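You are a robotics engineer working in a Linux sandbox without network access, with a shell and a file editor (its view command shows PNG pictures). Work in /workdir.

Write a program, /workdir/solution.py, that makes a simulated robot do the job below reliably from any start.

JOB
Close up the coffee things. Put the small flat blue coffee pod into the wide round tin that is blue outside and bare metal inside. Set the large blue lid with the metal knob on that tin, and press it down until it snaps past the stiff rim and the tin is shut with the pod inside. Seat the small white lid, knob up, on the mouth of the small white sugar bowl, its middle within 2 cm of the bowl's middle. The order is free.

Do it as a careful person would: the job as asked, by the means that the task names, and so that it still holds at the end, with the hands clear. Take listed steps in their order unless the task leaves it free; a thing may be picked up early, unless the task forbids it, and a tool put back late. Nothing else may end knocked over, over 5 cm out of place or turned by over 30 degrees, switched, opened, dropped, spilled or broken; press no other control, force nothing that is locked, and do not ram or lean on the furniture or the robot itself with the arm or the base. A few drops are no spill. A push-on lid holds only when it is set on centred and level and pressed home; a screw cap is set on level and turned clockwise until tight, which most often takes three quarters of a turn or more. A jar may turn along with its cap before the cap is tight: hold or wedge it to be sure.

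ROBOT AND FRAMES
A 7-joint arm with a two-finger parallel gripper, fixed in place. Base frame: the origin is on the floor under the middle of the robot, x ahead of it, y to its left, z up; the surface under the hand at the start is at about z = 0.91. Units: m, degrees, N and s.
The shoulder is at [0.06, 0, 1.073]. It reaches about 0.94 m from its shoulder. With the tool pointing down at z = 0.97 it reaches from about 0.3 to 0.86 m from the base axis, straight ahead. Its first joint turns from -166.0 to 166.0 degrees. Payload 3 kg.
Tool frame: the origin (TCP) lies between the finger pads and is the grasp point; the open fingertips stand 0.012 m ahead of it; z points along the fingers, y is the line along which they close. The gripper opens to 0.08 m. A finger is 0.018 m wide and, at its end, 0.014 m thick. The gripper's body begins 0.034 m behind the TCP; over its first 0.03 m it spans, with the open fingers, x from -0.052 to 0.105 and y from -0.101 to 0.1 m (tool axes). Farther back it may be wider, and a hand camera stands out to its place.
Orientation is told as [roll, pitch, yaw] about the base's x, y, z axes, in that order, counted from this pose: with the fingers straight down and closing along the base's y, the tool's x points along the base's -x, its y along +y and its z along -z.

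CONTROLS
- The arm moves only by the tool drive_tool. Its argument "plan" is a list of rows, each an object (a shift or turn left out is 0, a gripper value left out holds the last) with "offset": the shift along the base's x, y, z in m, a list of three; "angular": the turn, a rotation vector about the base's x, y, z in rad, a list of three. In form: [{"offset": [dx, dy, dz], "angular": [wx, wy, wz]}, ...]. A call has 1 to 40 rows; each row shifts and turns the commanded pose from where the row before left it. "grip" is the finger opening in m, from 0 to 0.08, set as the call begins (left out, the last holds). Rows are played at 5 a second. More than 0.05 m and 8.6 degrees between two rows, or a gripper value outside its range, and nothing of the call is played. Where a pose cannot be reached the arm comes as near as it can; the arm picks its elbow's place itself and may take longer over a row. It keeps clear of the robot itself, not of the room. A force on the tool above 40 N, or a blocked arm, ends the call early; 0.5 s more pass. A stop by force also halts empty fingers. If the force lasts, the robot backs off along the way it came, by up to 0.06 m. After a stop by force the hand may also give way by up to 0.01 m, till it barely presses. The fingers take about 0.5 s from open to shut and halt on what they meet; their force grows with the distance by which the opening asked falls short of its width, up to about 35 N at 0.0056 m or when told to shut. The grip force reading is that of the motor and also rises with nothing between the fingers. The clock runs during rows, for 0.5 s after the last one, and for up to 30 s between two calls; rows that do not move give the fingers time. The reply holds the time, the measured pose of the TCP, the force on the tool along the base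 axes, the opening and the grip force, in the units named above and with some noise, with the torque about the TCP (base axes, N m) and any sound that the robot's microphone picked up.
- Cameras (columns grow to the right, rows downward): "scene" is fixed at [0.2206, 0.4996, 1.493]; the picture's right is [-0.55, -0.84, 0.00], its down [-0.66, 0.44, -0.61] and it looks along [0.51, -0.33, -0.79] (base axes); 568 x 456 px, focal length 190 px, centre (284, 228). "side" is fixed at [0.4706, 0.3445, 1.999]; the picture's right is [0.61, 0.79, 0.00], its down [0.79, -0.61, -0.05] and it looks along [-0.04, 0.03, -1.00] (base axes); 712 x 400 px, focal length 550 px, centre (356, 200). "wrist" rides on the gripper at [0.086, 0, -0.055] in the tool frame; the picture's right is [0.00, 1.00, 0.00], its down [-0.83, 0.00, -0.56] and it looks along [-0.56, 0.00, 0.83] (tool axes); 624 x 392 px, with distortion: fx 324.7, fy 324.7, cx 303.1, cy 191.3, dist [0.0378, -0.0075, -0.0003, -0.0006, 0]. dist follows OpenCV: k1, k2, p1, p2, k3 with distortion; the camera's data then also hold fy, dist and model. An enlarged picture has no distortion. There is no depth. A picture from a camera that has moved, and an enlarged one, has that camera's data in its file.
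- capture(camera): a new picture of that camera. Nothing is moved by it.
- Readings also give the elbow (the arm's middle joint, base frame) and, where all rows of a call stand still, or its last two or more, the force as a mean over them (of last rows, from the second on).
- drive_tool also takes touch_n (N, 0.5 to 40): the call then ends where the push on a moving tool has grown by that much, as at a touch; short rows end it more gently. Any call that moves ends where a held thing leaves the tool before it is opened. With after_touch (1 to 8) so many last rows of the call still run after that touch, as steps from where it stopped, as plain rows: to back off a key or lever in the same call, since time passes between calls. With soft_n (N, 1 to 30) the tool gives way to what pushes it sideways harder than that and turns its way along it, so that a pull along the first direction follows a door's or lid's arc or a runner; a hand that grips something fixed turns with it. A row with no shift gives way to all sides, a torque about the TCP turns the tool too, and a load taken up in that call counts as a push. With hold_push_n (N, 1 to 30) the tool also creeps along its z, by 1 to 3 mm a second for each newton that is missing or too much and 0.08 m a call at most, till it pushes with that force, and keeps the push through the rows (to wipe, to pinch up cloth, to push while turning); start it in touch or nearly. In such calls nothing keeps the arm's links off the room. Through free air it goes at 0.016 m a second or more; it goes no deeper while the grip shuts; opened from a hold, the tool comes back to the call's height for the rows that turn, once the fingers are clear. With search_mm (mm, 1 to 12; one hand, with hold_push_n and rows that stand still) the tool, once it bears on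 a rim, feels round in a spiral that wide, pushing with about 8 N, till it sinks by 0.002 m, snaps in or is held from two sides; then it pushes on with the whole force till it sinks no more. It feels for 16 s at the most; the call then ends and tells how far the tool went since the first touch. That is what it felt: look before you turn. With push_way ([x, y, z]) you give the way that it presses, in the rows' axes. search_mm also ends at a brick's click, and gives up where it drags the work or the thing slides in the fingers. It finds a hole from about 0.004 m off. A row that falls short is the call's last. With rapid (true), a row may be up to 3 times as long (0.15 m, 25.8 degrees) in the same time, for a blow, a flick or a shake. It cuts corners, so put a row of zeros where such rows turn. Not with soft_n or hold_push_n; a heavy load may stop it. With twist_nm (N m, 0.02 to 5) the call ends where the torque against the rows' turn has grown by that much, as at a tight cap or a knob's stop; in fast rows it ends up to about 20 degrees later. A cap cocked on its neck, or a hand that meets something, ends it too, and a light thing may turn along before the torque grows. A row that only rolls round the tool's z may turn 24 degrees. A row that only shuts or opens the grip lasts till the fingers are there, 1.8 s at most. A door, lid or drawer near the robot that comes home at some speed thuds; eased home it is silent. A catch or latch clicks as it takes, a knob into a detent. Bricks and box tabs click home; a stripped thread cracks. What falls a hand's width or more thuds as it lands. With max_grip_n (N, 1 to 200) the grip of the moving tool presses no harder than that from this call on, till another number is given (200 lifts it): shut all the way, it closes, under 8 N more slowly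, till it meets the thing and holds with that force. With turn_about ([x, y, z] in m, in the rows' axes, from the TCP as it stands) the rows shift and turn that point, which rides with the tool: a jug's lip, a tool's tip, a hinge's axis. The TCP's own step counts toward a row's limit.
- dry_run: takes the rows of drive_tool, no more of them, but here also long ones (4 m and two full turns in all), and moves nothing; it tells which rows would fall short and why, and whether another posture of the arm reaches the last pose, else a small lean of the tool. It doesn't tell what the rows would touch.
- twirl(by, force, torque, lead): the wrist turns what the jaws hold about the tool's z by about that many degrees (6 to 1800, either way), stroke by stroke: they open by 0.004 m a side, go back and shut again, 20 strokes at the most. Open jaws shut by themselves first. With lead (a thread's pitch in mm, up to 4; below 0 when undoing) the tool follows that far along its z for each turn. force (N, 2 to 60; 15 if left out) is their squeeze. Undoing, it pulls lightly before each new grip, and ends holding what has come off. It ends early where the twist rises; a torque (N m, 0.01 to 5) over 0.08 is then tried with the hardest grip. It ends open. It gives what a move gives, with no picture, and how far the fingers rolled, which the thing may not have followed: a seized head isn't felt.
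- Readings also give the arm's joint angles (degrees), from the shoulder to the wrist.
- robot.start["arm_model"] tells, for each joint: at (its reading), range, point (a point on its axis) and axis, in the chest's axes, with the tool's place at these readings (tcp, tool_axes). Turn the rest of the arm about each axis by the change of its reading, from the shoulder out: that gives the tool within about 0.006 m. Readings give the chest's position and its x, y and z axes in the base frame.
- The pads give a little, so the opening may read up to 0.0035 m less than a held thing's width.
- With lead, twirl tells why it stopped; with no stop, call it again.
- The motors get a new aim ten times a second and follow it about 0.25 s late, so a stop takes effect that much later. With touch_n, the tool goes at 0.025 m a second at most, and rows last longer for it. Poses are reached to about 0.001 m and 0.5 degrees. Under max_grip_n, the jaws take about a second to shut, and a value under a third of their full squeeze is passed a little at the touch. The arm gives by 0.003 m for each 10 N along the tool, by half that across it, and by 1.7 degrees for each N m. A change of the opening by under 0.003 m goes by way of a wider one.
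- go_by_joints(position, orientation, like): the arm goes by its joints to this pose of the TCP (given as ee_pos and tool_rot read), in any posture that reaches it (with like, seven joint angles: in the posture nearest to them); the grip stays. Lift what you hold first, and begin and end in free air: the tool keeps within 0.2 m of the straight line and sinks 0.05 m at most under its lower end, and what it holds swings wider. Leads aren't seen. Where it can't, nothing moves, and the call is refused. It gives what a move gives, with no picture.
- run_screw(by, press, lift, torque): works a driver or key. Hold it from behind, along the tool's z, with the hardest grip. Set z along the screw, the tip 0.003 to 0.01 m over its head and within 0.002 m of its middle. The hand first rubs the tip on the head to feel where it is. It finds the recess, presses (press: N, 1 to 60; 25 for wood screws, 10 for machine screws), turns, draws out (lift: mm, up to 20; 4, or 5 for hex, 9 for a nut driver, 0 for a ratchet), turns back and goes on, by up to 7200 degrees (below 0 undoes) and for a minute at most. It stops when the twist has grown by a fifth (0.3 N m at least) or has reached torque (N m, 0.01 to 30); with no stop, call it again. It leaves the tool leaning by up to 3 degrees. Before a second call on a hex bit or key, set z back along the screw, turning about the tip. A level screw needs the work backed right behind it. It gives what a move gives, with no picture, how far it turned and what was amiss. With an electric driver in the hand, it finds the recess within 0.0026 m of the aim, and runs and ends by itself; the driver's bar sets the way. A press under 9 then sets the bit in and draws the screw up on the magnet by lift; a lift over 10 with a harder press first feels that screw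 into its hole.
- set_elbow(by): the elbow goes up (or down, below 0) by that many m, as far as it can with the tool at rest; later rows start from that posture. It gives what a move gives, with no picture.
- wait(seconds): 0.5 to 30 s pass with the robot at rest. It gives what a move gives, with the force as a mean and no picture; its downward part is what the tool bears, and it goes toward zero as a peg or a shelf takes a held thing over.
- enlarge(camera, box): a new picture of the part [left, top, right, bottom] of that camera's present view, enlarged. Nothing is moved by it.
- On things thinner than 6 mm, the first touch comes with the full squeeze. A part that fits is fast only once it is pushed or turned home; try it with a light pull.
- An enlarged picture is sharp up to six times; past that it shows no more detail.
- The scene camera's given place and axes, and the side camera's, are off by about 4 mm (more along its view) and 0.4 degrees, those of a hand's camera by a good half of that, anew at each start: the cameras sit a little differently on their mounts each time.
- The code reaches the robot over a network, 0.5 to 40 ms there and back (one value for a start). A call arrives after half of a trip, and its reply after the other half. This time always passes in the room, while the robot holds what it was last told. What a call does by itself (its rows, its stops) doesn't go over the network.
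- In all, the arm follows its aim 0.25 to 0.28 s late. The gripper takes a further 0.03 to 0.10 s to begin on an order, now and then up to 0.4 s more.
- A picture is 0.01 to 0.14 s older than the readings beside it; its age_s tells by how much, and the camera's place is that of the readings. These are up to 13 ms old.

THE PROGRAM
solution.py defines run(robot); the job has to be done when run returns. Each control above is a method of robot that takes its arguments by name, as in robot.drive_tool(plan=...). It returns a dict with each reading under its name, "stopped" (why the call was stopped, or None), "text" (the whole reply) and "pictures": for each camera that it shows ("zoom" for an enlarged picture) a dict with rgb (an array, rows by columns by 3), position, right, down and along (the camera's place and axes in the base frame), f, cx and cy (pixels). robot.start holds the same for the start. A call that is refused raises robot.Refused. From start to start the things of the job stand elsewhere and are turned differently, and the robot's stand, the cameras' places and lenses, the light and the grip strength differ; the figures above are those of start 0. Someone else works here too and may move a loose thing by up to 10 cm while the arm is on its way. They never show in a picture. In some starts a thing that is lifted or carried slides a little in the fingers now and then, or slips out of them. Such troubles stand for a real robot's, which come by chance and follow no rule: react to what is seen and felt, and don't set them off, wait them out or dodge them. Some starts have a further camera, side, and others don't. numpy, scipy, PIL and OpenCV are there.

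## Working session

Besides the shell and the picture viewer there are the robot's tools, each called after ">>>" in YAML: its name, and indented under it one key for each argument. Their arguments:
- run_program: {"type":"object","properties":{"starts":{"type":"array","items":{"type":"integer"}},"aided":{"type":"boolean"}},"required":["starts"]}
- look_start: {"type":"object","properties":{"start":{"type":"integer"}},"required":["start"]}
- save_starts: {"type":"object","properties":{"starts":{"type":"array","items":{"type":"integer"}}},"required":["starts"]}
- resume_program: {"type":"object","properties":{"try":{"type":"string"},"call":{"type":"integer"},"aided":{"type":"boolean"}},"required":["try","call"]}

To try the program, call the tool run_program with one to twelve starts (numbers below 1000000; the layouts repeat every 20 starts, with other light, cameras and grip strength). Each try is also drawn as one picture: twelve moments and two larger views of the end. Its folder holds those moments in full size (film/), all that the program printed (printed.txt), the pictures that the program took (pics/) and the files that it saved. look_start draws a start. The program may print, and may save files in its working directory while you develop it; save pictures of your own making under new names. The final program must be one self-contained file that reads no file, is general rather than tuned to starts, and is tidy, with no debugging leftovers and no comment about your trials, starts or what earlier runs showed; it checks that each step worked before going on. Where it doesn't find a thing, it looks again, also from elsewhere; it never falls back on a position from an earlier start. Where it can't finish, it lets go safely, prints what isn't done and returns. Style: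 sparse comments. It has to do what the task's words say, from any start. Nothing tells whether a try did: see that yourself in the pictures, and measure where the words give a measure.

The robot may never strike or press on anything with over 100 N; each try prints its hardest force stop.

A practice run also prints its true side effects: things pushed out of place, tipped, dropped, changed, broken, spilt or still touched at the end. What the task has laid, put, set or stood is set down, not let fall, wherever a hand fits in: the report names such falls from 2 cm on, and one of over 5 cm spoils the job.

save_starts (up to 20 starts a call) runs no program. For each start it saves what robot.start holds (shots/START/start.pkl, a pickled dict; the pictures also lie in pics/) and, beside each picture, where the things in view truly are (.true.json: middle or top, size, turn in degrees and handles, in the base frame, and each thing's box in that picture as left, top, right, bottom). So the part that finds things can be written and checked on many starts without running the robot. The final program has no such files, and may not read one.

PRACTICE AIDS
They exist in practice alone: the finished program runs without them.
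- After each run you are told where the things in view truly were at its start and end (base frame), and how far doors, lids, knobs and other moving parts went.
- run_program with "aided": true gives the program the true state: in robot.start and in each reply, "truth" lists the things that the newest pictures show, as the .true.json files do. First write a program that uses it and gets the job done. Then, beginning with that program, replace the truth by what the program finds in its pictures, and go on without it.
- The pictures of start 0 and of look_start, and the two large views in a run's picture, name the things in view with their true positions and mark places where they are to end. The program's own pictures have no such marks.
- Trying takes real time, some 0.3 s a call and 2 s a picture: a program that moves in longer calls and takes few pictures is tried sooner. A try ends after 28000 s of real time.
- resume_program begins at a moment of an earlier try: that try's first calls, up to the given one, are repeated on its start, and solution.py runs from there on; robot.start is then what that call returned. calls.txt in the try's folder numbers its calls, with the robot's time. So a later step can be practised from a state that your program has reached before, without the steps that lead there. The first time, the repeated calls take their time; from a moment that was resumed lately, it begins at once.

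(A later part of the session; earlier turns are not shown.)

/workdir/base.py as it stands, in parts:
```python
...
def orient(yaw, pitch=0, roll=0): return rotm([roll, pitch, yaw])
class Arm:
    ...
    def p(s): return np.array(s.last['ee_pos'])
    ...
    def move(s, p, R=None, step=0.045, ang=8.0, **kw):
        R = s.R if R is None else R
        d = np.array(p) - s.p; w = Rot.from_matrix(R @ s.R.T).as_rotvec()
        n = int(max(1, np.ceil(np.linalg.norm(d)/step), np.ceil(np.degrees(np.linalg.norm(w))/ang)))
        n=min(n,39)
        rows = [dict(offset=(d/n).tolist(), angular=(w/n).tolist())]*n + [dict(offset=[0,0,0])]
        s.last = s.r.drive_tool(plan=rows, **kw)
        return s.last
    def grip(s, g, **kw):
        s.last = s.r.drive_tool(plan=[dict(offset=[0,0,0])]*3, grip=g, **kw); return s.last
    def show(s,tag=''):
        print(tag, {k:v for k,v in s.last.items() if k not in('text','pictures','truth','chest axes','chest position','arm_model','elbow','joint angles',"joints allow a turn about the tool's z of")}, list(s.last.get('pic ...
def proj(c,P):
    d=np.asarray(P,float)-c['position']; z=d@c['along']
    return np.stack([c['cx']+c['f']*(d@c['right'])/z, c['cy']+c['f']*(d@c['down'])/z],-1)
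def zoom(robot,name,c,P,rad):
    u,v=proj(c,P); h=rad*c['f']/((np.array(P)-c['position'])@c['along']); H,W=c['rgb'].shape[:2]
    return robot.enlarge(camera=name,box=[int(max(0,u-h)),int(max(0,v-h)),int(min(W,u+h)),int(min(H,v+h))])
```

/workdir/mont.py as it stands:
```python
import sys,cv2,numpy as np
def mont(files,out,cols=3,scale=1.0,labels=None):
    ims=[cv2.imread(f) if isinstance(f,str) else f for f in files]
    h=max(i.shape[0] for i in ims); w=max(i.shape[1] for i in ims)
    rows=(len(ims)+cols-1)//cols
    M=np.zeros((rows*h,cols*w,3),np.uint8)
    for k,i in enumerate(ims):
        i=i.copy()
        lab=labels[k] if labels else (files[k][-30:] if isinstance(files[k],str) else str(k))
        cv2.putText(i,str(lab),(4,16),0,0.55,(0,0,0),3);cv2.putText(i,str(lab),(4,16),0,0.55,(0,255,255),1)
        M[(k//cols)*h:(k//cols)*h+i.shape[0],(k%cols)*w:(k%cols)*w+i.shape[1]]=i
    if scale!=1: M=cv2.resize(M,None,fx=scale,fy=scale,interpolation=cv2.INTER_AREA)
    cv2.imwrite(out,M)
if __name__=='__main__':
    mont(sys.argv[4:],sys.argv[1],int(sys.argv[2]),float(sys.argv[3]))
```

>>> run_program:
  starts: [14]
  aided: true

```text
start 14: the program ran to its end; ended at 49 s after 54 calls; force stops 0; side effects: none; picture: runs/003_start14/film.png
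truly, at the start (base frame, m): decaf pod middle [0.204, 0.538, 0.915], turned 174.0 degrees; biscuit tin middle [0.412, 0.623, 0.952], turned -175.0 degrees; sugar bowl lid middle [0.453, 0.122, 0.928], turned -165.0 degrees; sugar bowl middle [0.324, 0.294, 0.942], turned -18.0 degrees; lid middle [0.576, 0.335, 0.927], turned -135.0 degrees
truly, at the end (base frame, m): decaf pod middle [0.204, 0.538, 0.915], turned 174.0 degrees; biscuit tin middle [0.412, 0.623, 0.952], turned -175.0 degrees; sugar bowl lid middle [0.453, 0.122, 0.928], turned -165.0 degrees; sugar bowl middle [0.324, 0.294, 0.942], turned -18.0 degrees; lid middle [0.515, 0.448, 0.927], turned -128.0 degrees; sponge middle [0.778, 0.226, 0.926]
7 {'stopped': None, 'time_s': 42.6, 'ee_pos': [0.5091, 0.4544, 1.0345], 'tool_rot': [0.1, -0.1, 46.0], 'wrist_force': [0.0, 0.6, -1.4], 'mean force': [0.28, 0.0, -1.24], 'torque': [-0.03, 0.03, 0.0], 'grip_width': 0.0198, 'grasp_force': 27.7} []
time_s: 42.6
8 {'stopped': None, 'time_s': 43.7, 'ee_pos': [0.509, 0.4542, 1.0328], 'tool_rot': [0.1, -0.1, 46.0], 'wrist_force': [-0.5, 0.2, -0.2], 'mean force': [0.06, 0.13, -1.13], 'torque': [0.0, 0.0, 0.01], 'grip_width': 0.0198, 'grasp_force': 26.8} []
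time_s: 43.7
9 {'stopped': None, 'time_s': 44.9, 'ee_pos': [0.5084, 0.4545, 1.0306], 'tool_rot': [0.1, -0.1, 46.0], 'wrist_force': [0.1, 0.0, -0.6], 'mean force': [0.47, -0.06, -1.23], 'torque': [0.0, 0.0, -0.02], 'grip_width': 0.0198, 'grasp_force': 26.7} []
time_s: 44.9
10 {'stopped': None, 'time_s': 46.0, 'ee_pos': [0.5089, 0.4548, 1.0293], 'tool_rot': [0.4, -0.2, 46.0], 'wrist_force': [0.2, 0.2, 0.6], 'mean force': [-0.11, 0.38, 0.19], 'torque': [0.11, 0.02, 0.0], 'grip_width': 0.0198, 'grasp_force': 27.4} []
time_s: 46.0
11 {'stopped': None, 'time_s': 47.1, 'ee_pos': [0.5095, 0.4539, 1.027], 'tool_rot': [0.5, -0.2, 45.9], 'wrist_force': [1.3, -0.9, 1.3], 'mean force': [0.84, -0.31, 1.52], 'torque': [0.19, 0.14, -0.06], 'grip_width': 0.0198, 'grasp_force': 27.0} []
time_s: 47.1
open {'stopped': None, 'time_s': 48.5, 'ee_pos': [0.5092, 0.4542, 1.0265], 'tool_rot': [0.1, -0.5, 45.9], 'wrist_force': [-0.5, 0.2, 0.2], 'mean force': [0.26, 0.09, 0.14], 'torque': [-0.01, 0.02, 0.02], 'grip_width': 0.0499, 'grasp_force': 0.0} []
[{'name': 'decaf pod', 'centre': [0.204, 0.538, 0.915], 'size': [0.042, 0.042, 0.01], 'yaw': 174.0, 'tilt': 0, 'foot_top_z': [0.91, 0.92]}, {'name': 'biscuit tin', 'centre': [0.412, 0.623, 0.952], 'size': [0.196, 0.196, 0.085], 'yaw': -175.0, 'tilt': 0, 'foot_top_z': [0.91, 0.995]}, {'name': 'sugar bowl lid', 'centre': [0.453, 0.122, 0.928], 'size': [0.078, 0.078, 0.036], 'yaw': -165.0, 'tilt': 0, 'foot_top_z': [0.91, 0.946], 'handles': [[0.453, 0.122, 0.942]]}, {'name': 'sugar bowl', 'centre': [0.324, 0.294, 0.942], 'size': [0.089, 0.089, 0.065], 'yaw': -18.0, 'tilt': 0, 'foot_top_z': [0.91, 0.975]}, {'name': 'lid', 'centre': [0.515, 0.448, 0.927], 'size': [0.202, 0.202, 0.034], 'yaw': -128.0, 'tilt': 0, 'foot_top_z': [0.91, 0.944], 'handles': [[0.515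, 0.448, 0.939]]}, {'name': 'sponge', 'centre': [0.778, 0.226, 0.926], 'corners': [[0.777, 0.172, 0.913], [0.828, 0.246, 0.913], [0.779, 0.28, 0.913], [0.728, 0.207, 0.927]], 'top_z': 0.942}]
```

```bash
cd /workdir; R=runs/003_start14; head -16 $R/printed.txt | cut -c1-400; ls $R/pics/*.png; P=$R/pics; python3 mont.py tmp/a.png 4 0.8 $(ls $P/*.png | tail -n +4)
```

```text
decaf pod {'stopped': None, 'time_s': 4.1, 'ee_pos': [0.1572, 0.4169, 0.946], 'tool_rot': [0.1, -15.0, 69.0], 'wrist_force': [1.0, 0.1, -0.3], 'torque': [-0.01, 0.0, 0.01], 'grip_width': 0.0803, 'grasp_force': 0.0} []
sugar bowl {'stopped': None, 'time_s': 9.2, 'ee_pos': [0.2289, 0.2388, 0.98], 'tool_rot': [0.0, -14.9, 30.2], 'wrist_force': [0.0, 0.8, -0.3], 'torque': [0.01, -0.02, 0.0], 'grip_width': 0.0803, 'grasp_force': 0.1, 'out of reach, approached as far as the arm can': "row 4 (row 4: the arm would meet the robot's body; short by 0.035 m and 0.0 degrees)"} []
sugar bowl lid {'stopped': None, 'time_s': 13.2, 'ee_pos': [0.3433, 0.1025, 0.9933], 'tool_rot': [0.1, -15.1, 10.1], 'wrist_force': [-0.1, 0.4, 0.2], 'torque': [0.0, -0.01, -0.01], 'grip_width': 0.0803, 'grasp_force': 0.0, 'out of reach, approached as far as the arm can': "row 3 (row 3: the arm would meet the robot's body; short by 0.01 m and 0.0 degrees)"} []
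lid {'stopped': None, 'time_s': 18.1, 'ee_pos': [0.5119, 0.2211, 0.965], 'tool_rot': [-0.1, -15.1, 59.8], 'wrist_force': [-0.8, 0.4, 0.0], 'torque': [-0.02, -0.01, -0.01], 'grip_width': 0.0803, 'grasp_force': 0.0} []
touch lid {'stopped': "stopped in row 12: the force on the tool changed by as much as was asked; the commanded pose now lies on the row's line, as far along as the tool got", 'time_s': 25.0, 'ee_pos': [0.5756, 0.3345, 0.9407], 'tool_rot': [0.0, -0.3, 39.8], 'wrist_force': [-0.8, -0.4, 0.0], 'torque': [0.0, -0.02, -0.02], 'grip_width': 0.0502, 'grasp_force': 0.1, 'stopped in row 12': "the force on 
up {'stopped': None, 'time_s': 25.9, 'ee_pos': [0.5759, 0.3354, 0.9429], 'tool_rot': [0.1, 0.2, 40.2], 'wrist_force': [-1.0, 0.1, -0.5], 'torque': [-0.02, 0.01, 0.02], 'grip_width': 0.0502, 'grasp_force': 0.0} []
grip {'stopped': None, 'time_s': 27.3, 'ee_pos': [0.5759, 0.3354, 0.9429], 'tool_rot': [0.1, 0.2, 40.3], 'wrist_force': [-0.2, 0.1, 0.1], 'mean force': [0.07, -0.06, -0.1], 'torque': [0.0, 0.02, 0.03], 'grip_width': 0.0201, 'grasp_force': 26.8} []
lift {'stopped': None, 'time_s': 28.8, 'ee_pos': [0.5758, 0.3343, 1.0502], 'tool_rot': [0.2, 0.1, 39.7], 'wrist_force': [0.0, -0.8, -2.4], 'torque': [-0.01, 0.0, 0.04], 'grip_width': 0.0201, 'grasp_force': 27.4} []
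wait {'stopped': None, 'time_s': 30.3, 'ee_pos': [0.5758, 0.3344, 1.0501], 'tool_rot': [0.1, 0.0, 39.7], 'wrist_force': [0.3, -0.5, -1.3], 'mean force': [-0.12, -0.13, -1.18], 'torque': [-0.02, -0.01, 0.01], 'grip_width': 0.0201, 'grasp_force': 27.0} []
over {'stopped': None, 'time_s': 32.8, 'ee_pos': [0.509, 0.4529, 1.0511], 'tool_rot': [0.1, -0.1, 46.0], 'wrist_force': [0.1, 0.3, -1.8], 'torque': [-0.01, 0.02, 0.01], 'grip_width': 0.0198, 'grasp_force': 27.4, 'out of reach, approached as far as the arm can': 'row 1 (row 1: joint 1 at its end (1 is at the shoulder); short by 0.038 m and 2.0 degrees)'} []
touch {'stopped': None, 'time_s': 33.6, 'ee_pos': [0.5091, 0.4529, 1.0508], 'tool_rot': [0.1, -0.1, 46.0], 'wrist_force': [-0.1, 0.3, -0.7], 'torque': [-0.01, 0.01, 0.02], 'grip_width': 0.0198, 'grasp_force': 26.4, 'out of reach, approached as far as the arm can': 'row 1 (row 1: joint 1 at its end (1 is at the shoulder); short by 0.005 m and 0.0 degrees)'} []
0 {'stopped': None, 'time_s': 34.7, 'ee_pos': [0.5092, 0.454, 1.0489], 'tool_rot': [0.1, -0.1, 46.0], 'wrist_force': [-0.2, -0.1, -1.9], 'mean force': [0.27, 0.09, -1.19], 'torque': [0.01, 0.02, 0.0], 'grip_width': 0.0198, 'grasp_force': 27.1} []
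time_s: 34.7
1 {'stopped': None, 'time_s': 35.9, 'ee_pos': [0.5094, 0.4539, 1.0471], 'tool_rot': [0.1, -0.1, 46.0], 'wrist_force': [-0.3, -0.1, -1.0], 'mean force': [0.4, -0.13, -1.38], 'torque': [-0.01, -0.04, -0.01], 'grip_width': 0.0198, 'grasp_force': 26.5} []
time_s: 35.9
2 {'stopped': None, 'time_s': 37.0, 'ee_pos': [0.5093, 0.4538, 1.0449], 'tool_rot': [0.1, -0.1, 46.0], 'wrist_force': [0.2, 0.7, -0.9], 'mean force': [0.08, 0.16, -1.62], 'torque': [0.02, 0.01, 0.02], 'grip_width': 0.0198, 'grasp_force': 26.5} []
runs/003_start14/pics/000_scene.png
runs/003_start14/pics/000_side.png
runs/003_start14/pics/000_wrist.png
runs/003_start14/pics/003_wrist.png
runs/003_start14/pics/004_zoom.png
runs/003_start14/pics/009_wrist.png
runs/003_start14/pics/010_zoom.png
runs/003_start14/pics/015_wrist.png
runs/003_start14/pics/016_zoom.png
runs/003_start14/pics/021_wrist.png
runs/003_start14/pics/022_zoom.png
runs/003_start14/pics/030_wrist.png
runs/003_start14/pics/031_zoom.png
runs/003_start14/pics/035_wrist.png
runs/003_start14/pics/038_wrist.png
runs/003_start14/pics/039_zoom.png
runs/003_start14/pics/041_zoom.png
runs/003_start14/pics/057_zoom.png
runs/003_start14/pics/058_wrist.png
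runs/003_start14/pics/061_zoom.png
runs/003_start14/pics/062_wrist.png
```

View /workdir/tmp/a.png

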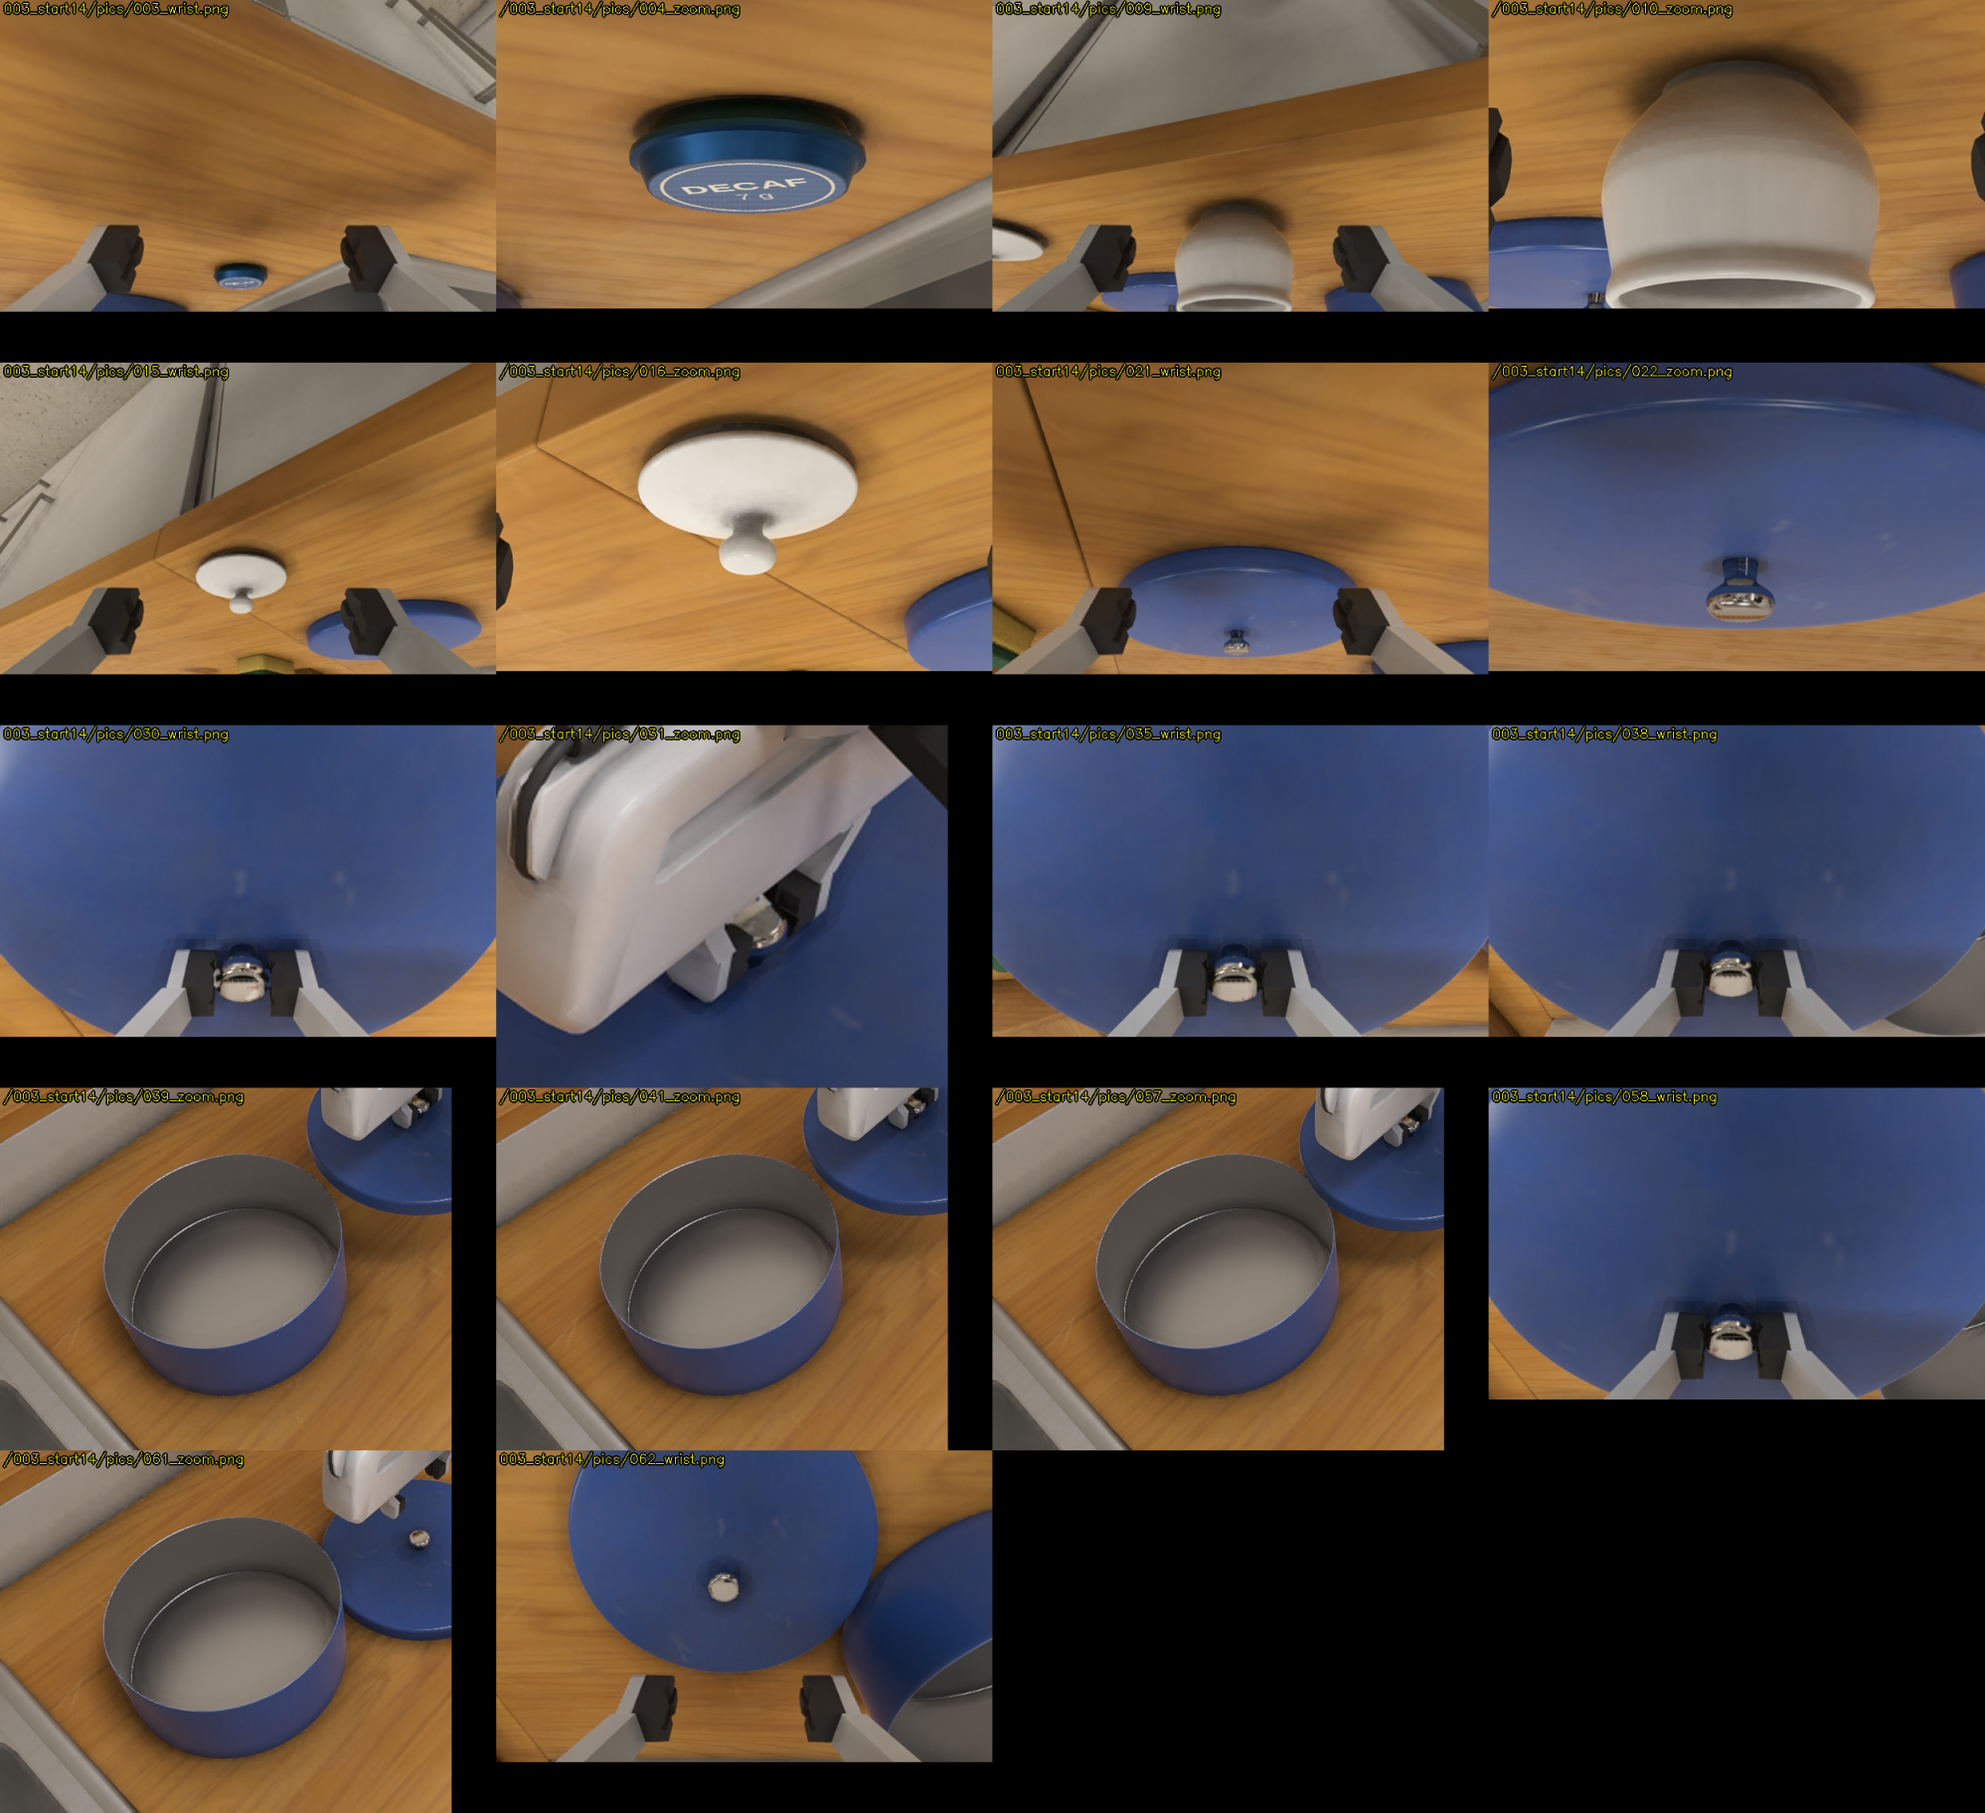

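```bash
cd /workdir; python3 - <<'E'
s=open('base.py').read()
i=s.index('    def show'); j=s.index('def proj')
s=s[:i]+'''    def show(s,tag=''):
        l=s.last; known=('text','pictures','truth','chest axes','chest position','arm_model','elbow','joint angles',"joints allow a turn about the tool's z of",'time_s','ee_pos','tool_rot','wrist_force','mean force','torque','grip_width','grasp_force','stopped')
        print(tag,l['time_s'],l['ee_pos'],l['tool_rot'],'F',l.get('mean force',l['wrist_force']),'T',l['torque'],'g',l['grip_width'],l['grasp_force'],'J',np.round(l['joint angles']).astype(int).tolist(),{k:str(v)[:150] for k,v in l.items() if k not in known})
'''+s[j:]
open('base.py','w').write(s)
E
cat base.py > solution.py; cat >> solution.py <<'E'
def run(robot):
    a=Arm(robot)
    T={t['name']:t for t in robot.start['truth']}
    sc=robot.start['pictures']['scene']
    L=np.array(T['lid']['centre']); N=np.array(T['biscuit tin']['centre'])
    a.move([L[0],L[1],1.0],orient(40),grip=0.05); a.move([L[0],L[1],0.96],orient(40))
    a.move([L[0],L[1],0.93],orient(40),step=0.002,touch_n=3); a.show('touch lid')
    a.move([L[0],L[1],a.p[2]+0.001],orient(40)); a.show('up')
    a.grip(0); a.show('grip')
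    a.move([L[0],L[1],1.05],orient(40),step=0.03); a.show('lift')
    a.move([N[0],N[1],1.05],orient(55),step=0.03); a.move([N[0],N[1],1.04],orient(55)); a.show('over')
    robot.capture(camera='wrist');zoom(robot,'scene',sc,N,0.16)
    a.move([N[0],N[1],1.0],orient(55),step=0.002,touch_n=3); a.show('touch')
    zoom(robot,'scene',sc,N,0.16)
    for i in range(16):
        a.last=robot.drive_tool(plan=[dict(offset=[0,0,-0.002])]+[dict(offset=[0,0,0])]*2); a.show(i)
        if a.last['stopped']: print(a.last['text']);break
    zoom(robot,'scene',sc,N,0.16);robot.capture(camera='wrist')
    a.grip(0.05); a.show('open')
    a.move([N[0],N[1],1.12],orient(55));zoom(robot,'scene',sc,N,0.16); r=robot.capture(camera='wrist'); print([t for t in r['truth'] if t['name']=='lid'])
    print(robot.dry_run(plan=[dict(offset=[0.3,0.3,0])]))
    print(robot.dry_run(plan=[dict(offset=[-0.1,0,0])]))
E
```

```text
(no output)
```

>>> run_program:
  starts: [14]
  aided: true

```text
start 14: the program ran to its end; ended at 39 s after 36 calls; force stops 1, the hardest at 42 N; side effects: none; picture: runs/004_start14/film.png
truly, at the start (base frame, m): decaf pod middle [0.204, 0.538, 0.915], turned 174.0 degrees; biscuit tin middle [0.412, 0.623, 0.952], turned -175.0 degrees; sugar bowl lid middle [0.453, 0.122, 0.928], turned -165.0 degrees; sugar bowl middle [0.324, 0.294, 0.942], turned -18.0 degrees; lid middle [0.576, 0.335, 0.927], turned -135.0 degrees
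truly, at the end (base frame, m): decaf pod middle [0.204, 0.538, 0.915], turned 174.0 degrees; biscuit tin middle [0.412, 0.624, 0.952], turned -175.0 degrees; sugar bowl lid middle [0.453, 0.122, 0.928], turned -165.0 degrees; sugar bowl middle [0.324, 0.294, 0.942], turned -18.0 degrees; lid middle [0.412, 0.625, 0.997], turned -120.0 degrees; dish brush middle [0.544, 0.969, 1.046], turned -50.0 degrees; tap lever middle [0.28, 0.993, 0.982], turned to -0.0 degrees (shut 0.0, open 40.0); tap spout middle [0.182, 0.98, 1.182], turned to 0.0 degrees (shut 0.0, open 60.0)
truly, parts that move: tap lever turns from 0 (shut) to 40 (open) degrees: -0 at the start, -0 to -0 on the way, -0 at the end; tap spout turns from 0 (shut) to 60 (open) degrees: 0 at the start, 0 to 0 on the way, 0 at the end
 0.078, 0.036], 'yaw': -165.0, 'tilt': 0, 'foot_top_z': [0.91, 0.946], 'handles': [[0.453, 0.122, 0.942]]}, {'name': 'sugar bowl', 'centre': [0.324, 0.294, 0.942], 'size': [0.089, 0.089, 0.065], 'yaw': -18.0, 'tilt': 0, 'foot_top_z': [0.91, 0.975]}, {'name': 'lid', 'centre': [0.412, 0.625, 0.997], 'size': [0.202, 0.202, 0.034], 'yaw': -120.0, 'tilt': 0, 'foot_top_z': [0.98, 1.014], 'handles': [[0.412, 0.625, 1.01]]}, {'name': 'dish brush', 'centre': [0.544, 0.969, 1.046], 'size': [0.25, 0.05, 0.039], 'yaw': -50.0, 'tilt': 0, 'foot_top_z': [1.026, 1.065], 'handles': [[0.502, 1.018, 1.039]]}, {'name': 'tap lever', 'centre': [0.28, 0.993, 0.982], 'handles': [[0.283, 0.989, 1.048]], 'moves': 'turns', 'axis': [0.71, -0.71, 0.0], 'pivot': [0.27, 1.003, 0.962], 'now': -0.0, 'shut_open': [0.0, 40.0]}, {'name': 'tap spout', 'centre': [0.182, 0.98, 1.182], 'handles': [[0.103, 0.901, 1.146]], 'moves': 'turns', 'axis': [0.0, 0.0, 1.0], 'pivot': [0.237, 1.035, 1.002], 'now': 0.0, 'shut_open':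 [0.0, 60.0]}], 'pictures': {}}
{'stopped': None, 'text': 'every row is in reach', 'every row is in reach': '', 'truth': [{'name': 'decaf pod', 'centre': [0.204, 0.538, 0.915], 'size': [0.042, 0.042, 0.01], 'yaw': 174.0, 'tilt': 0, 'foot_top_z': [0.91, 0.92]}, {'name': 'biscuit tin', 'centre': [0.412, 0.624, 0.952], 'size': [0.196, 0.196, 0.085], 'yaw': -175.0, 'tilt': 0, 'foot_top_z': [0.91, 0.995]}, {'name': 'sugar bowl lid', 'centre': [0.453, 0.122, 0.928], 'size': [0.078, 0.078, 0.036], 'yaw': -165.0, 'tilt': 0, 'foot_top_z': [0.91, 0.946], 'handles': [[0.453, 0.122, 0.942]]}, {'name': 'sugar bowl', 'centre': [0.324, 0.294, 0.942], 'size': [0.089, 0.089, 0.065], 'yaw': -18.0, 'tilt': 0, 'foot_top_z': [0.91, 0.975]}, {'name': 'lid', 'centre': [0.412, 0.625, 0.997], 'size': [0.202, 0.202, 0.034], 'yaw': -120.0, 'tilt': 0, 'foot_top_z': [0.98, 1.014], 'handles': [[0.412, 0.625, 1.01]]}, {'name': 'dish brush', 'centre': [0.544, 0.969, 1.046], 'size': [0.25, 0.05, 0.039], 'yaw': -50.0, 'tilt': 0, 'foot_top_z': [1.026, 1.065], 'handles': [[0.502, 1.018, 1.039]]}, {'name': 'tap lever', 'centre': [0.28, 0.993, 0.982], 'handles': [[0.283, 0.989, 1.048]], 'moves': 'turns', 'axis': [0.71, -0.71, 0.0], 'pivot': [0.27, 1.003, 0.962], 'now': -0.0, 'shut_open': [0.0, 40.0]}, {'name': 'tap spout', 'centre': [0.182, 0.98, 1.182], 'handles': [[0.103, 0.901, 1.146]], 'moves': 'turns', 'axis': [0.0, 0.0, 1.0], 'pivot': [0.237, 1.035, 1.002], 'now': 0.0, 'shut_open': [0.0, 60.0]}], 'pictures': {}}
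```

```bash
cd /workdir; R=$(ls -d runs/* | tail -1); head -22 $R/printed.txt | cut -c1-330; python3 mont.py tmp/a.png 4 0.6 $(ls $R/pics/*.png | tail -n +4)
```

```text
touch lid 6.4 [0.575, 0.3352, 0.9406] [-0.1, -0.2, 39.9] F [-0.1, -0.9, 0.3] T [0.0, 0.03, 0.0] g 0.0501 0.0 J [40, 20, -7, 112, 3, 48, -9] {'stopped in row 12': "the force on the tool changed by as much as was asked; the commanded pose now lies on the row's line, as far along as the tool got"}
up 7.3 [0.5761, 0.3352, 0.9417] [0.2, 0.1, 40.0] F [0.4, 0.3, 0.5] T [0.0, -0.02, -0.03] g 0.0501 0.1 J [40, 20, -7, 112, 3, 49, -9] {}
grip 8.8 [0.5761, 0.3353, 0.9416] [0.2, 0.1, 40.0] F [0.02, -0.2, 0.2] T [-0.17, -0.09, -0.04] g 0.0202 27.4 J [40, 20, -7, 112, 3, 49, -9] {}
lift 10.5 [0.5758, 0.3344, 1.0499] [-0.1, -0.1, 40.0] F [-0.9, -0.3, -1.1] T [0.01, -0.02, 0.04] g 0.0202 27.4 J [39, 12, -7, 106, 2, 62, -8] {}
over 14.5 [0.4116, 0.6227, 1.04] [-0.1, 0.4, 55.1] F [0.0, -0.6, -1.0] T [0.01, 0.0, -0.02] g 0.0202 26.7 J [58, 32, 4, 77, -2, 71, 7] {}
touch 18.1 [0.4123, 0.6231, 1.0174] [0.4, -0.1, 55.1] F [0.6, 0.2, 1.0] T [0.08, 0.14, -0.04] g 0.0198 26.1 J [58, 33, 4, 79, -2, 68, 6] {'stopped in row 15': "the force on the tool changed by as much as was asked; the commanded pose now lies on the row's line, as far along as the tool got"}
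0 19.2 [0.4118, 0.6227, 1.0172] [0.2, -0.1, 55.0] F [0.06, 0.47, 2.69] T [0.17, 0.2, 0.02] g 0.0198 26.9 J [58, 33, 4, 80, -2, 68, 6] {}
1 20.3 [0.4119, 0.6228, 1.0169] [0.2, -0.1, 55.1] F [-0.05, -0.38, 4.96] T [0.15, 0.19, 0.02] g 0.0198 26.1 J [58, 33, 4, 80, -2, 68, 6] {}
2 21.4 [0.412, 0.6229, 1.0157] [0.1, -0.2, 55.0] F [-0.47, -1.13, 7.44] T [0.12, 0.18, -0.01] g 0.0198 26.9 J [58, 33, 4, 80, -2, 67, 7] {'heard': 'snap'}
3 22.6 [0.412, 0.6229, 1.0157] [0.1, -0.2, 55.0] F [-0.45, -2.42, 10.21] T [0.12, 0.13, 0.04] g 0.0198 27.4 J [58, 33, 4, 80, -2, 67, 7] {}
4 23.7 [0.412, 0.6229, 1.0157] [0.1, -0.3, 55.0] F [-1.29, -2.15, 13.35] T [0.08, 0.14, 0.01] g 0.0198 27.1 J [58, 33, 4, 80, -2, 67, 7] {}
5 24.8 [0.412, 0.6229, 1.0157] [0.0, -0.4, 55.0] F [-1.47, -3.42, 16.72] T [0.05, 0.1, 0.02] g 0.0198 27.2 J [58, 33, 4, 80, -2, 67, 7] {}
6 25.9 [0.412, 0.623, 1.0157] [0.0, -0.5, 55.0] F [-2.45, -4.72, 19.77] T [-0.02, 0.1, 0.02] g 0.0198 27.3 J [58, 33, 4, 80, -2, 67, 7] {}
7 27.1 [0.4121, 0.623, 1.0156] [0.0, -0.6, 55.0] F [-2.65, -5.77, 23.03] T [-0.03, 0.06, -0.02] g 0.0198 27.1 J [58, 33, 4, 80, -2, 67, 7] {}
8 28.2 [0.4122, 0.6231, 1.0156] [-0.1, -0.7, 55.0] F [-3.05, -6.69, 25.86] T [-0.02, 0.06, 0.0] g 0.0198 27.0 J [58, 33, 4, 80, -2, 66, 7] {}
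9 29.3 [0.4123, 0.6233, 1.0152] [-0.1, -0.8, 55.0] F [-3.14, -7.1, 28.41] T [-0.02, 0.03, -0.01] g 0.0198 26.8 J [58, 33, 4, 80, -2, 66, 7] {}
10 30.4 [0.4124, 0.6235, 1.0117] [0.0, -0.8, 55.0] F [-1.13, -2.36, 26.29] T [0.01, 0.07, -0.03] g 0.0202 26.5 J [58, 33, 4, 80, -2, 66, 7] {}
11 31.6 [0.4124, 0.6236, 1.0117] [0.0, -0.9, 55.0] F [-0.66, -3.4, 28.49] T [-0.05, 0.08, -0.02] g 0.0202 26.7 J [58, 33, 4, 80, -2, 66, 7] {}
12 32.7 [0.4124, 0.6236, 1.0117] [0.0, -0.9, 55.0] F [-0.68, -3.97, 31.56] T [-0.01, 0.11, -0.02] g 0.0202 27.3 J [58, 33, 4, 80, -2, 66, 7] {}
13 33.8 [0.4124, 0.6236, 1.0117] [0.0, -1.0, 55.0] F [-1.43, -4.83, 34.24] T [-0.08, 0.15, -0.02] g 0.0202 27.2 J [58, 33, 4, 80, -2, 66, 7] {}
14 35.0 [0.4124, 0.6237, 1.0116] [0.0, -1.1, 55.0] F [-1.56, -5.77, 37.52] T [-0.08, 0.11, -0.01] g 0.0202 27.1 J [58, 33, 4, 81, -2, 66, 7] {}
15 35.9 [0.4124, 0.6245, 1.011] [-0.1, -0.9, 54.9] F [-1.3, -0.8, 2.3] T [-0.01, 0.15, 0.04] g 0.0202 27.1 J [58, 33, 4, 81, -3, 66, 7] {'heard': 'pop', 'stops so far': '1, the hardest at 42 N', 'stopped in row 2': 'the force on the tool passed its limit at 42 N (the readings are from after the stop); the commanded pose is now t
```

```bash
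cd /workdir; cat base.py > solution.py; cat >> solution.py <<'E'
def tr(a,*names):
    print('      ',[(t['name'],t['centre'],t.get('tilt'),t.get('foot_top_z')) for t in a.last['truth'] if t['name'] in names])
def run(robot):
    a=Arm(robot)
    T={t['name']:t for t in robot.start['truth']}
    L=np.array(T['lid']['centre']); N=np.array(T['biscuit tin']['centre'])
    a.move([L[0],L[1],1.0],orient(40),grip=0.05); a.move([L[0],L[1],0.96],orient(40))
    a.move([L[0],L[1],0.9415],orient(40),step=0.005); a.show('up')
    a.grip(0); a.show('grip')
    a.move([L[0],L[1],1.05],orient(40),step=0.03); a.show('lift');tr(a,'lid')
    a.move([N[0],N[1],1.05],orient(55),step=0.03)
    for off in [(0.002,0),(0.003,0),(0.005,0),(0,-0.002),(0,-0.003),(0,-0.005)]:
        N=np.array([t for t in a.last['truth'] if t['name']=='biscuit tin'][0]['centre'])
        a.move([N[0]+off[0],N[1]+off[1],1.038],orient(55)); a.show(('over',off));tr(a,'lid','biscuit tin')
        a.move([N[0]+off[0],N[1]+off[1],1.02],orient(55),step=0.0015,touch_n=3); a.show('touch');tr(a,'lid','biscuit tin')
        a.move([N[0]+off[0],N[1]+off[1],1.04],orient(55),step=0.005)
    N=np.array([t for t in a.last['truth'] if t['name']=='biscuit tin'][0]['centre'])
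    a.move([N[0],N[1],1.038],orient(55))
    a.move([N[0],N[1],1.0],orient(55),step=0.002,touch_n=3); a.show('touch');tr(a,'lid','biscuit tin')
    for i in range(7):
        a.last=robot.drive_tool(plan=[dict(offset=[0,0,-0.003])]+[dict(offset=[0,0,0])]*2); a.show(i);tr(a,'lid')
    a.last=robot.drive_tool(plan=[dict(offset=[0,0,0.003])]*8+[dict(offset=[0,0,0])]*4); a.show('pull');tr(a,'lid','biscuit tin')
    a.last=robot.drive_tool(plan=[dict(offset=[0,0,0.002])]*2+[dict(offset=[0,0,0])]*4); a.show('pull');tr(a,'lid','biscuit tin')
    a.move([N[0],N[1],1.0],orient(55),step=0.002,touch_n=3); a.show('touch');tr(a,'lid','biscuit tin')
    a.grip(0.05); a.show('open')
    a.move([N[0],N[1],1.12],orient(55))
    print(' '*2500)
E
```

```text
(no output)
```

>>> run_program:
  starts: [14]
  aided: true

```text
start 14: the program ran to its end; ended at 67 s after 38 calls; force stops 0; side effects: none; picture: runs/005_start14/film.png
truly, at the start (base frame, m): decaf pod middle [0.204, 0.538, 0.915], turned 174.0 degrees; biscuit tin middle [0.412, 0.623, 0.952], turned -175.0 degrees; sugar bowl lid middle [0.453, 0.122, 0.928], turned -165.0 degrees; sugar bowl middle [0.324, 0.294, 0.942], turned -18.0 degrees; lid middle [0.576, 0.335, 0.927], turned -135.0 degrees
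truly, at the end (base frame, m): decaf pod middle [0.204, 0.538, 0.915], turned 174.0 degrees; biscuit tin middle [0.411, 0.622, 0.952], turned -175.0 degrees; sugar bowl lid middle [0.453, 0.122, 0.928], turned -165.0 degrees; sugar bowl middle [0.324, 0.294, 0.942], turned -18.0 degrees; lid middle [0.411, 0.622, 0.999], turned -120.0 degrees; dish brush middle [0.544, 0.969, 1.046], turned -50.0 degrees; tap lever middle [0.28, 0.993, 0.982], turned to -0.0 degrees (shut 0.0, open 40.0); tap spout middle [0.182, 0.98, 1.182], turned to 0.0 degrees (shut 0.0, open 60.0)
truly, parts that move: tap lever turns from 0 (shut) to 40 (open) degrees: -0 at the start, -0 to -0 on the way, -0 at the end; tap spout turns from 0 (shut) to 60 (open) degrees: 0 at the start, 0 to 0 on the way, 0 at the end
```

```bash
cd /workdir; R=$(ls -d runs/* | tail -1); cat $R/printed.txt | sed -E 's/J \[[^]]*\]//; s/the force on the tool changed.*/touch/; s/biscuit //' | cut -c1-200
```

```text
up 5.0 [0.5755, 0.3351, 0.9428] [-0.2, -0.3, 39.9] F [-0.2, 0.1, -0.1] T [-0.01, 0.03, -0.02] g 0.0501 0.2  {}
grip 6.5 [0.5755, 0.3351, 0.9428] [-0.2, -0.3, 39.9] F [0.12, 0.0, 0.15] T [-0.01, -0.03, -0.05] g 0.02 27.2  {}
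lift 8.0 [0.5757, 0.3341, 1.0498] [0.1, 0.0, 40.0] F [-0.4, 0.0, -1.9] T [0.01, 0.01, 0.01] g 0.02 27.4  {}
       [('lid', [0.576, 0.334, 1.034], 0, [1.016, 1.052])]
('over', (0.002, 0)) 12.1 [0.4137, 0.6231, 1.0382] [0.2, 0.2, 54.8] F [0.3, -0.3, -1.3] T [-0.06, -0.03, 0.04] g 0.02 26.5  {}
       [('tin', [0.412, 0.623, 0.952], 0, [0.91, 0.995]), ('lid', [0.414, 0.623, 1.022], 1, [1.003, 1.041])]
touch 15.4 [0.4138, 0.6234, 1.0207] [-0.2, 0.0, 54.8] F [-0.6, -0.7, -1.0] T [0.01, 0.01, -0.02] g 0.02 26.7  {}
       [('tin', [0.413, 0.623, 0.952], 0, [0.91, 0.995]), ('lid', [0.414, 0.623, 1.005], 2, [0.984, 1.026])]
('over', (0.003, 0)) 17.9 [0.4162, 0.6231, 1.0385] [0.2, -0.1, 55.0] F [1.1, -1.1, -1.3] T [0.0, -0.03, 0.03] g 0.02 27.1  {}
       [('tin', [0.413, 0.623, 0.952], 0, [0.91, 0.995]), ('lid', [0.416, 0.623, 1.022], 2, [1.001, 1.044])]
touch 21.3 [0.4164, 0.6231, 1.0213] [0.2, 0.2, 54.9] F [0.3, 0.0, -1.0] T [0.01, 0.01, 0.0] g 0.0199 27.4  {'stopped in row 14': "touch
       [('tin', [0.413, 0.623, 0.952], 0, [0.91, 0.995]), ('lid', [0.415, 0.623, 1.006], 5, [0.976, 1.035])]
('over', (0.005, 0)) 23.7 [0.418, 0.623, 1.0386] [-0.2, -0.1, 54.9] F [-0.2, -0.1, -1.0] T [0.03, 0.03, 0.0] g 0.0199 26.8  {}
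       [('tin', [0.413, 0.623, 0.952], 0, [0.91, 0.995]), ('lid', [0.417, 0.623, 1.023], 4, [0.995, 1.051])]
touch 27.0 [0.4176, 0.623, 1.0209] [0.2, -0.1, 55.3] F [0.7, 0.8, 1.3] T [0.03, 0.09, -0.03] g 0.0199 27.2  {}
       [('tin', [0.413, 0.622, 0.952], 0, [0.91, 0.995]), ('lid', [0.417, 0.623, 1.005], 5, [0.976, 1.034])]
('over', (0, -0.002)) 29.5 [0.4137, 0.6199, 1.0387] [-0.3, 0.2, 54.9] F [0.1, -0.7, -0.9] T [0.0, 0.02, -0.03] g 0.0199 27.4  {}
       [('tin', [0.413, 0.622, 0.952], 0, [0.91, 0.995]), ('lid', [0.413, 0.62, 1.023], 5, [0.994, 1.052])]
touch 32.8 [0.412, 0.6201, 1.0199] [0.3, 0.0, 54.9] F [0.3, 0.3, -1.1] T [-0.04, -0.06, 0.0] g 0.02 27.5  {}
       [('tin', [0.412, 0.622, 0.952], 0, [0.91, 0.995]), ('lid', [0.412, 0.621, 1.004], 3, [0.981, 1.027])]
('over', (0, -0.003)) 35.5 [0.4121, 0.6182, 1.0379] [-0.2, -0.2, 54.9] F [0.2, 0.4, -0.7] T [-0.02, 0.01, 0.0] g 0.02 26.7  {}
       [('tin', [0.412, 0.622, 0.952], 0, [0.91, 0.995]), ('lid', [0.412, 0.619, 1.022], 3, [0.999, 1.045])]
touch 38.6 [0.4117, 0.6204, 1.0195] [0.3, 0.1, 54.9] F [-0.3, -0.4, -1.0] T [-0.02, 0.0, -0.02] g 0.02 26.7  {}
       [('tin', [0.412, 0.622, 0.952], 0, [0.91, 0.995]), ('lid', [0.411, 0.621, 1.004], 3, [0.981, 1.027])]
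('over', (0, -0.005)) 41.2 [0.4123, 0.6176, 1.0377] [0.3, 0.1, 54.9] F [0.9, 0.7, -1.1] T [0.01, 0.01, -0.02] g 0.0199 26.9  {}
       [('tin', [0.412, 0.622, 0.952], 0, [0.91, 0.995]), ('lid', [0.412, 0.618, 1.022], 3, [0.999, 1.045])]
touch 43.9 [0.4117, 0.6156, 1.0244] [0.0, 0.0, 55.2] F [-0.3, -0.9, -1.4] T [0.0, 0.01, 0.02] g 0.0199 26.8  {'stopped in row 11': "touch
       [('tin', [0.411, 0.622, 0.952], 0, [0.91, 0.995]), ('lid', [0.412, 0.617, 1.009], 4, [0.981, 1.036])]
touch 48.2 [0.4106, 0.6221, 1.029] [-0.4, 0.0, 54.8] F [-0.3, 0.2, -1.5] T [0.01, 0.03, 0.01] g 0.02 27.1  {'stopped in row 7': "touch
       [('tin', [0.411, 0.622, 0.952], 0, [0.91, 0.995]), ('lid', [0.411, 0.622, 1.013], 1, [0.994, 1.033])]
0 49.3 [0.411, 0.6223, 1.0267] [-0.4, -0.1, 54.8] F [0.17, 0.17, -1.12] T [-0.02, 0.0, -0.01] g 0.02 27.3  {}
       [('lid', [0.411, 0.622, 1.011], 1, [0.992, 1.03])]
1 50.4 [0.4111, 0.6222, 1.0234] [0.2, -0.2, 54.8] F [0.21, -0.18, -1.04] T [0.02, -0.01, -0.03] g 0.02 27.2  {}
       [('lid', [0.411, 0.622, 1.008], 2, [0.987, 1.029])]
2 51.6 [0.4111, 0.6221, 1.0212] [0.2, -0.2, 54.8] F [0.17, -0.15, -1.08] T [-0.01, -0.02, 0.01] g 0.02 27.1  {}
       [('lid', [0.411, 0.622, 1.006], 2, [0.985, 1.026])]
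3 52.7 [0.4112, 0.6219, 1.018] [0.2, -0.2, 54.8] F [-0.03, 0.08, -0.98] T [-0.03, 0.0, -0.01] g 0.02 27.2  {}
       [('lid', [0.411, 0.622, 1.002], 2, [0.982, 1.023])]
4 53.8 [0.4113, 0.6219, 1.0156] [-0.1, -0.2, 54.8] F [0.03, 0.06, 0.66] T [-0.06, -0.13, 0.0] g 0.02 26.5  {}
       [('lid', [0.411, 0.622, 1.0], 1, [0.98, 1.02])]
5 54.9 [0.4116, 0.6221, 1.0147] [-0.1, -0.3, 54.7] F [-0.49, -0.15, 4.92] T [-0.13, -0.13, 0.0] g 0.02 27.0  {}
       [('lid', [0.411, 0.622, 0.999], 1, [0.98, 1.017])]
6 56.1 [0.4115, 0.6219, 1.0137] [-0.1, -0.4, 54.7] F [-0.81, -1.93, 7.48] T [-0.13, -0.14, -0.02] g 0.02 26.7  {'heard': 'snap'}
       [('lid', [0.411, 0.622, 0.998], 0, [0.98, 1.016])]
pull 59.0 [0.411, 0.622, 1.0332] [0.2, -0.2, 54.8] F [0.01, 0.04, -1.11] T [-0.01, 0.05, 0.0] g 0.02 26.7  {'heard': 'pop'}
       [('tin', [0.411, 0.622, 0.952], 0, [0.91, 0.995]), ('lid', [0.411, 0.622, 1.017], 1, [0.999, 1.036])]
pull 60.7 [0.4108, 0.6219, 1.0361] [0.2, -0.2, 54.8] F [-0.27, 0.09, -1.08] T [0.01, -0.02, -0.01] g 0.02 27.1  {}
       [('tin', [0.411, 0.622, 0.952], 0, [0.91, 0.995]), ('lid', [0.411, 0.622, 1.021], 1, [1.002, 1.039])]
touch 64.0 [0.4113, 0.6222, 1.0147] [-0.4, -0.3, 55.2] F [0.3, 0.2, -0.1] T [-0.03, -0.04, 0.02] g 0.02 26.9  {'stopped in row 14': "touch
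       [('tin', [0.411, 0.622, 0.952], 0, [0.91, 0.995]), ('lid', [0.411, 0.622, 0.999], 0, [0.982, 1.016])]
open 65.4 [0.4114, 0.6222, 1.0147] [0.1, -0.1, 55.2] F [0.12, -0.05, -0.03] T [0.02, 0.02, 0.01] g 0.0501 0.1  {'heard': 'snap'}
                                                                                                                                                                                                        
```

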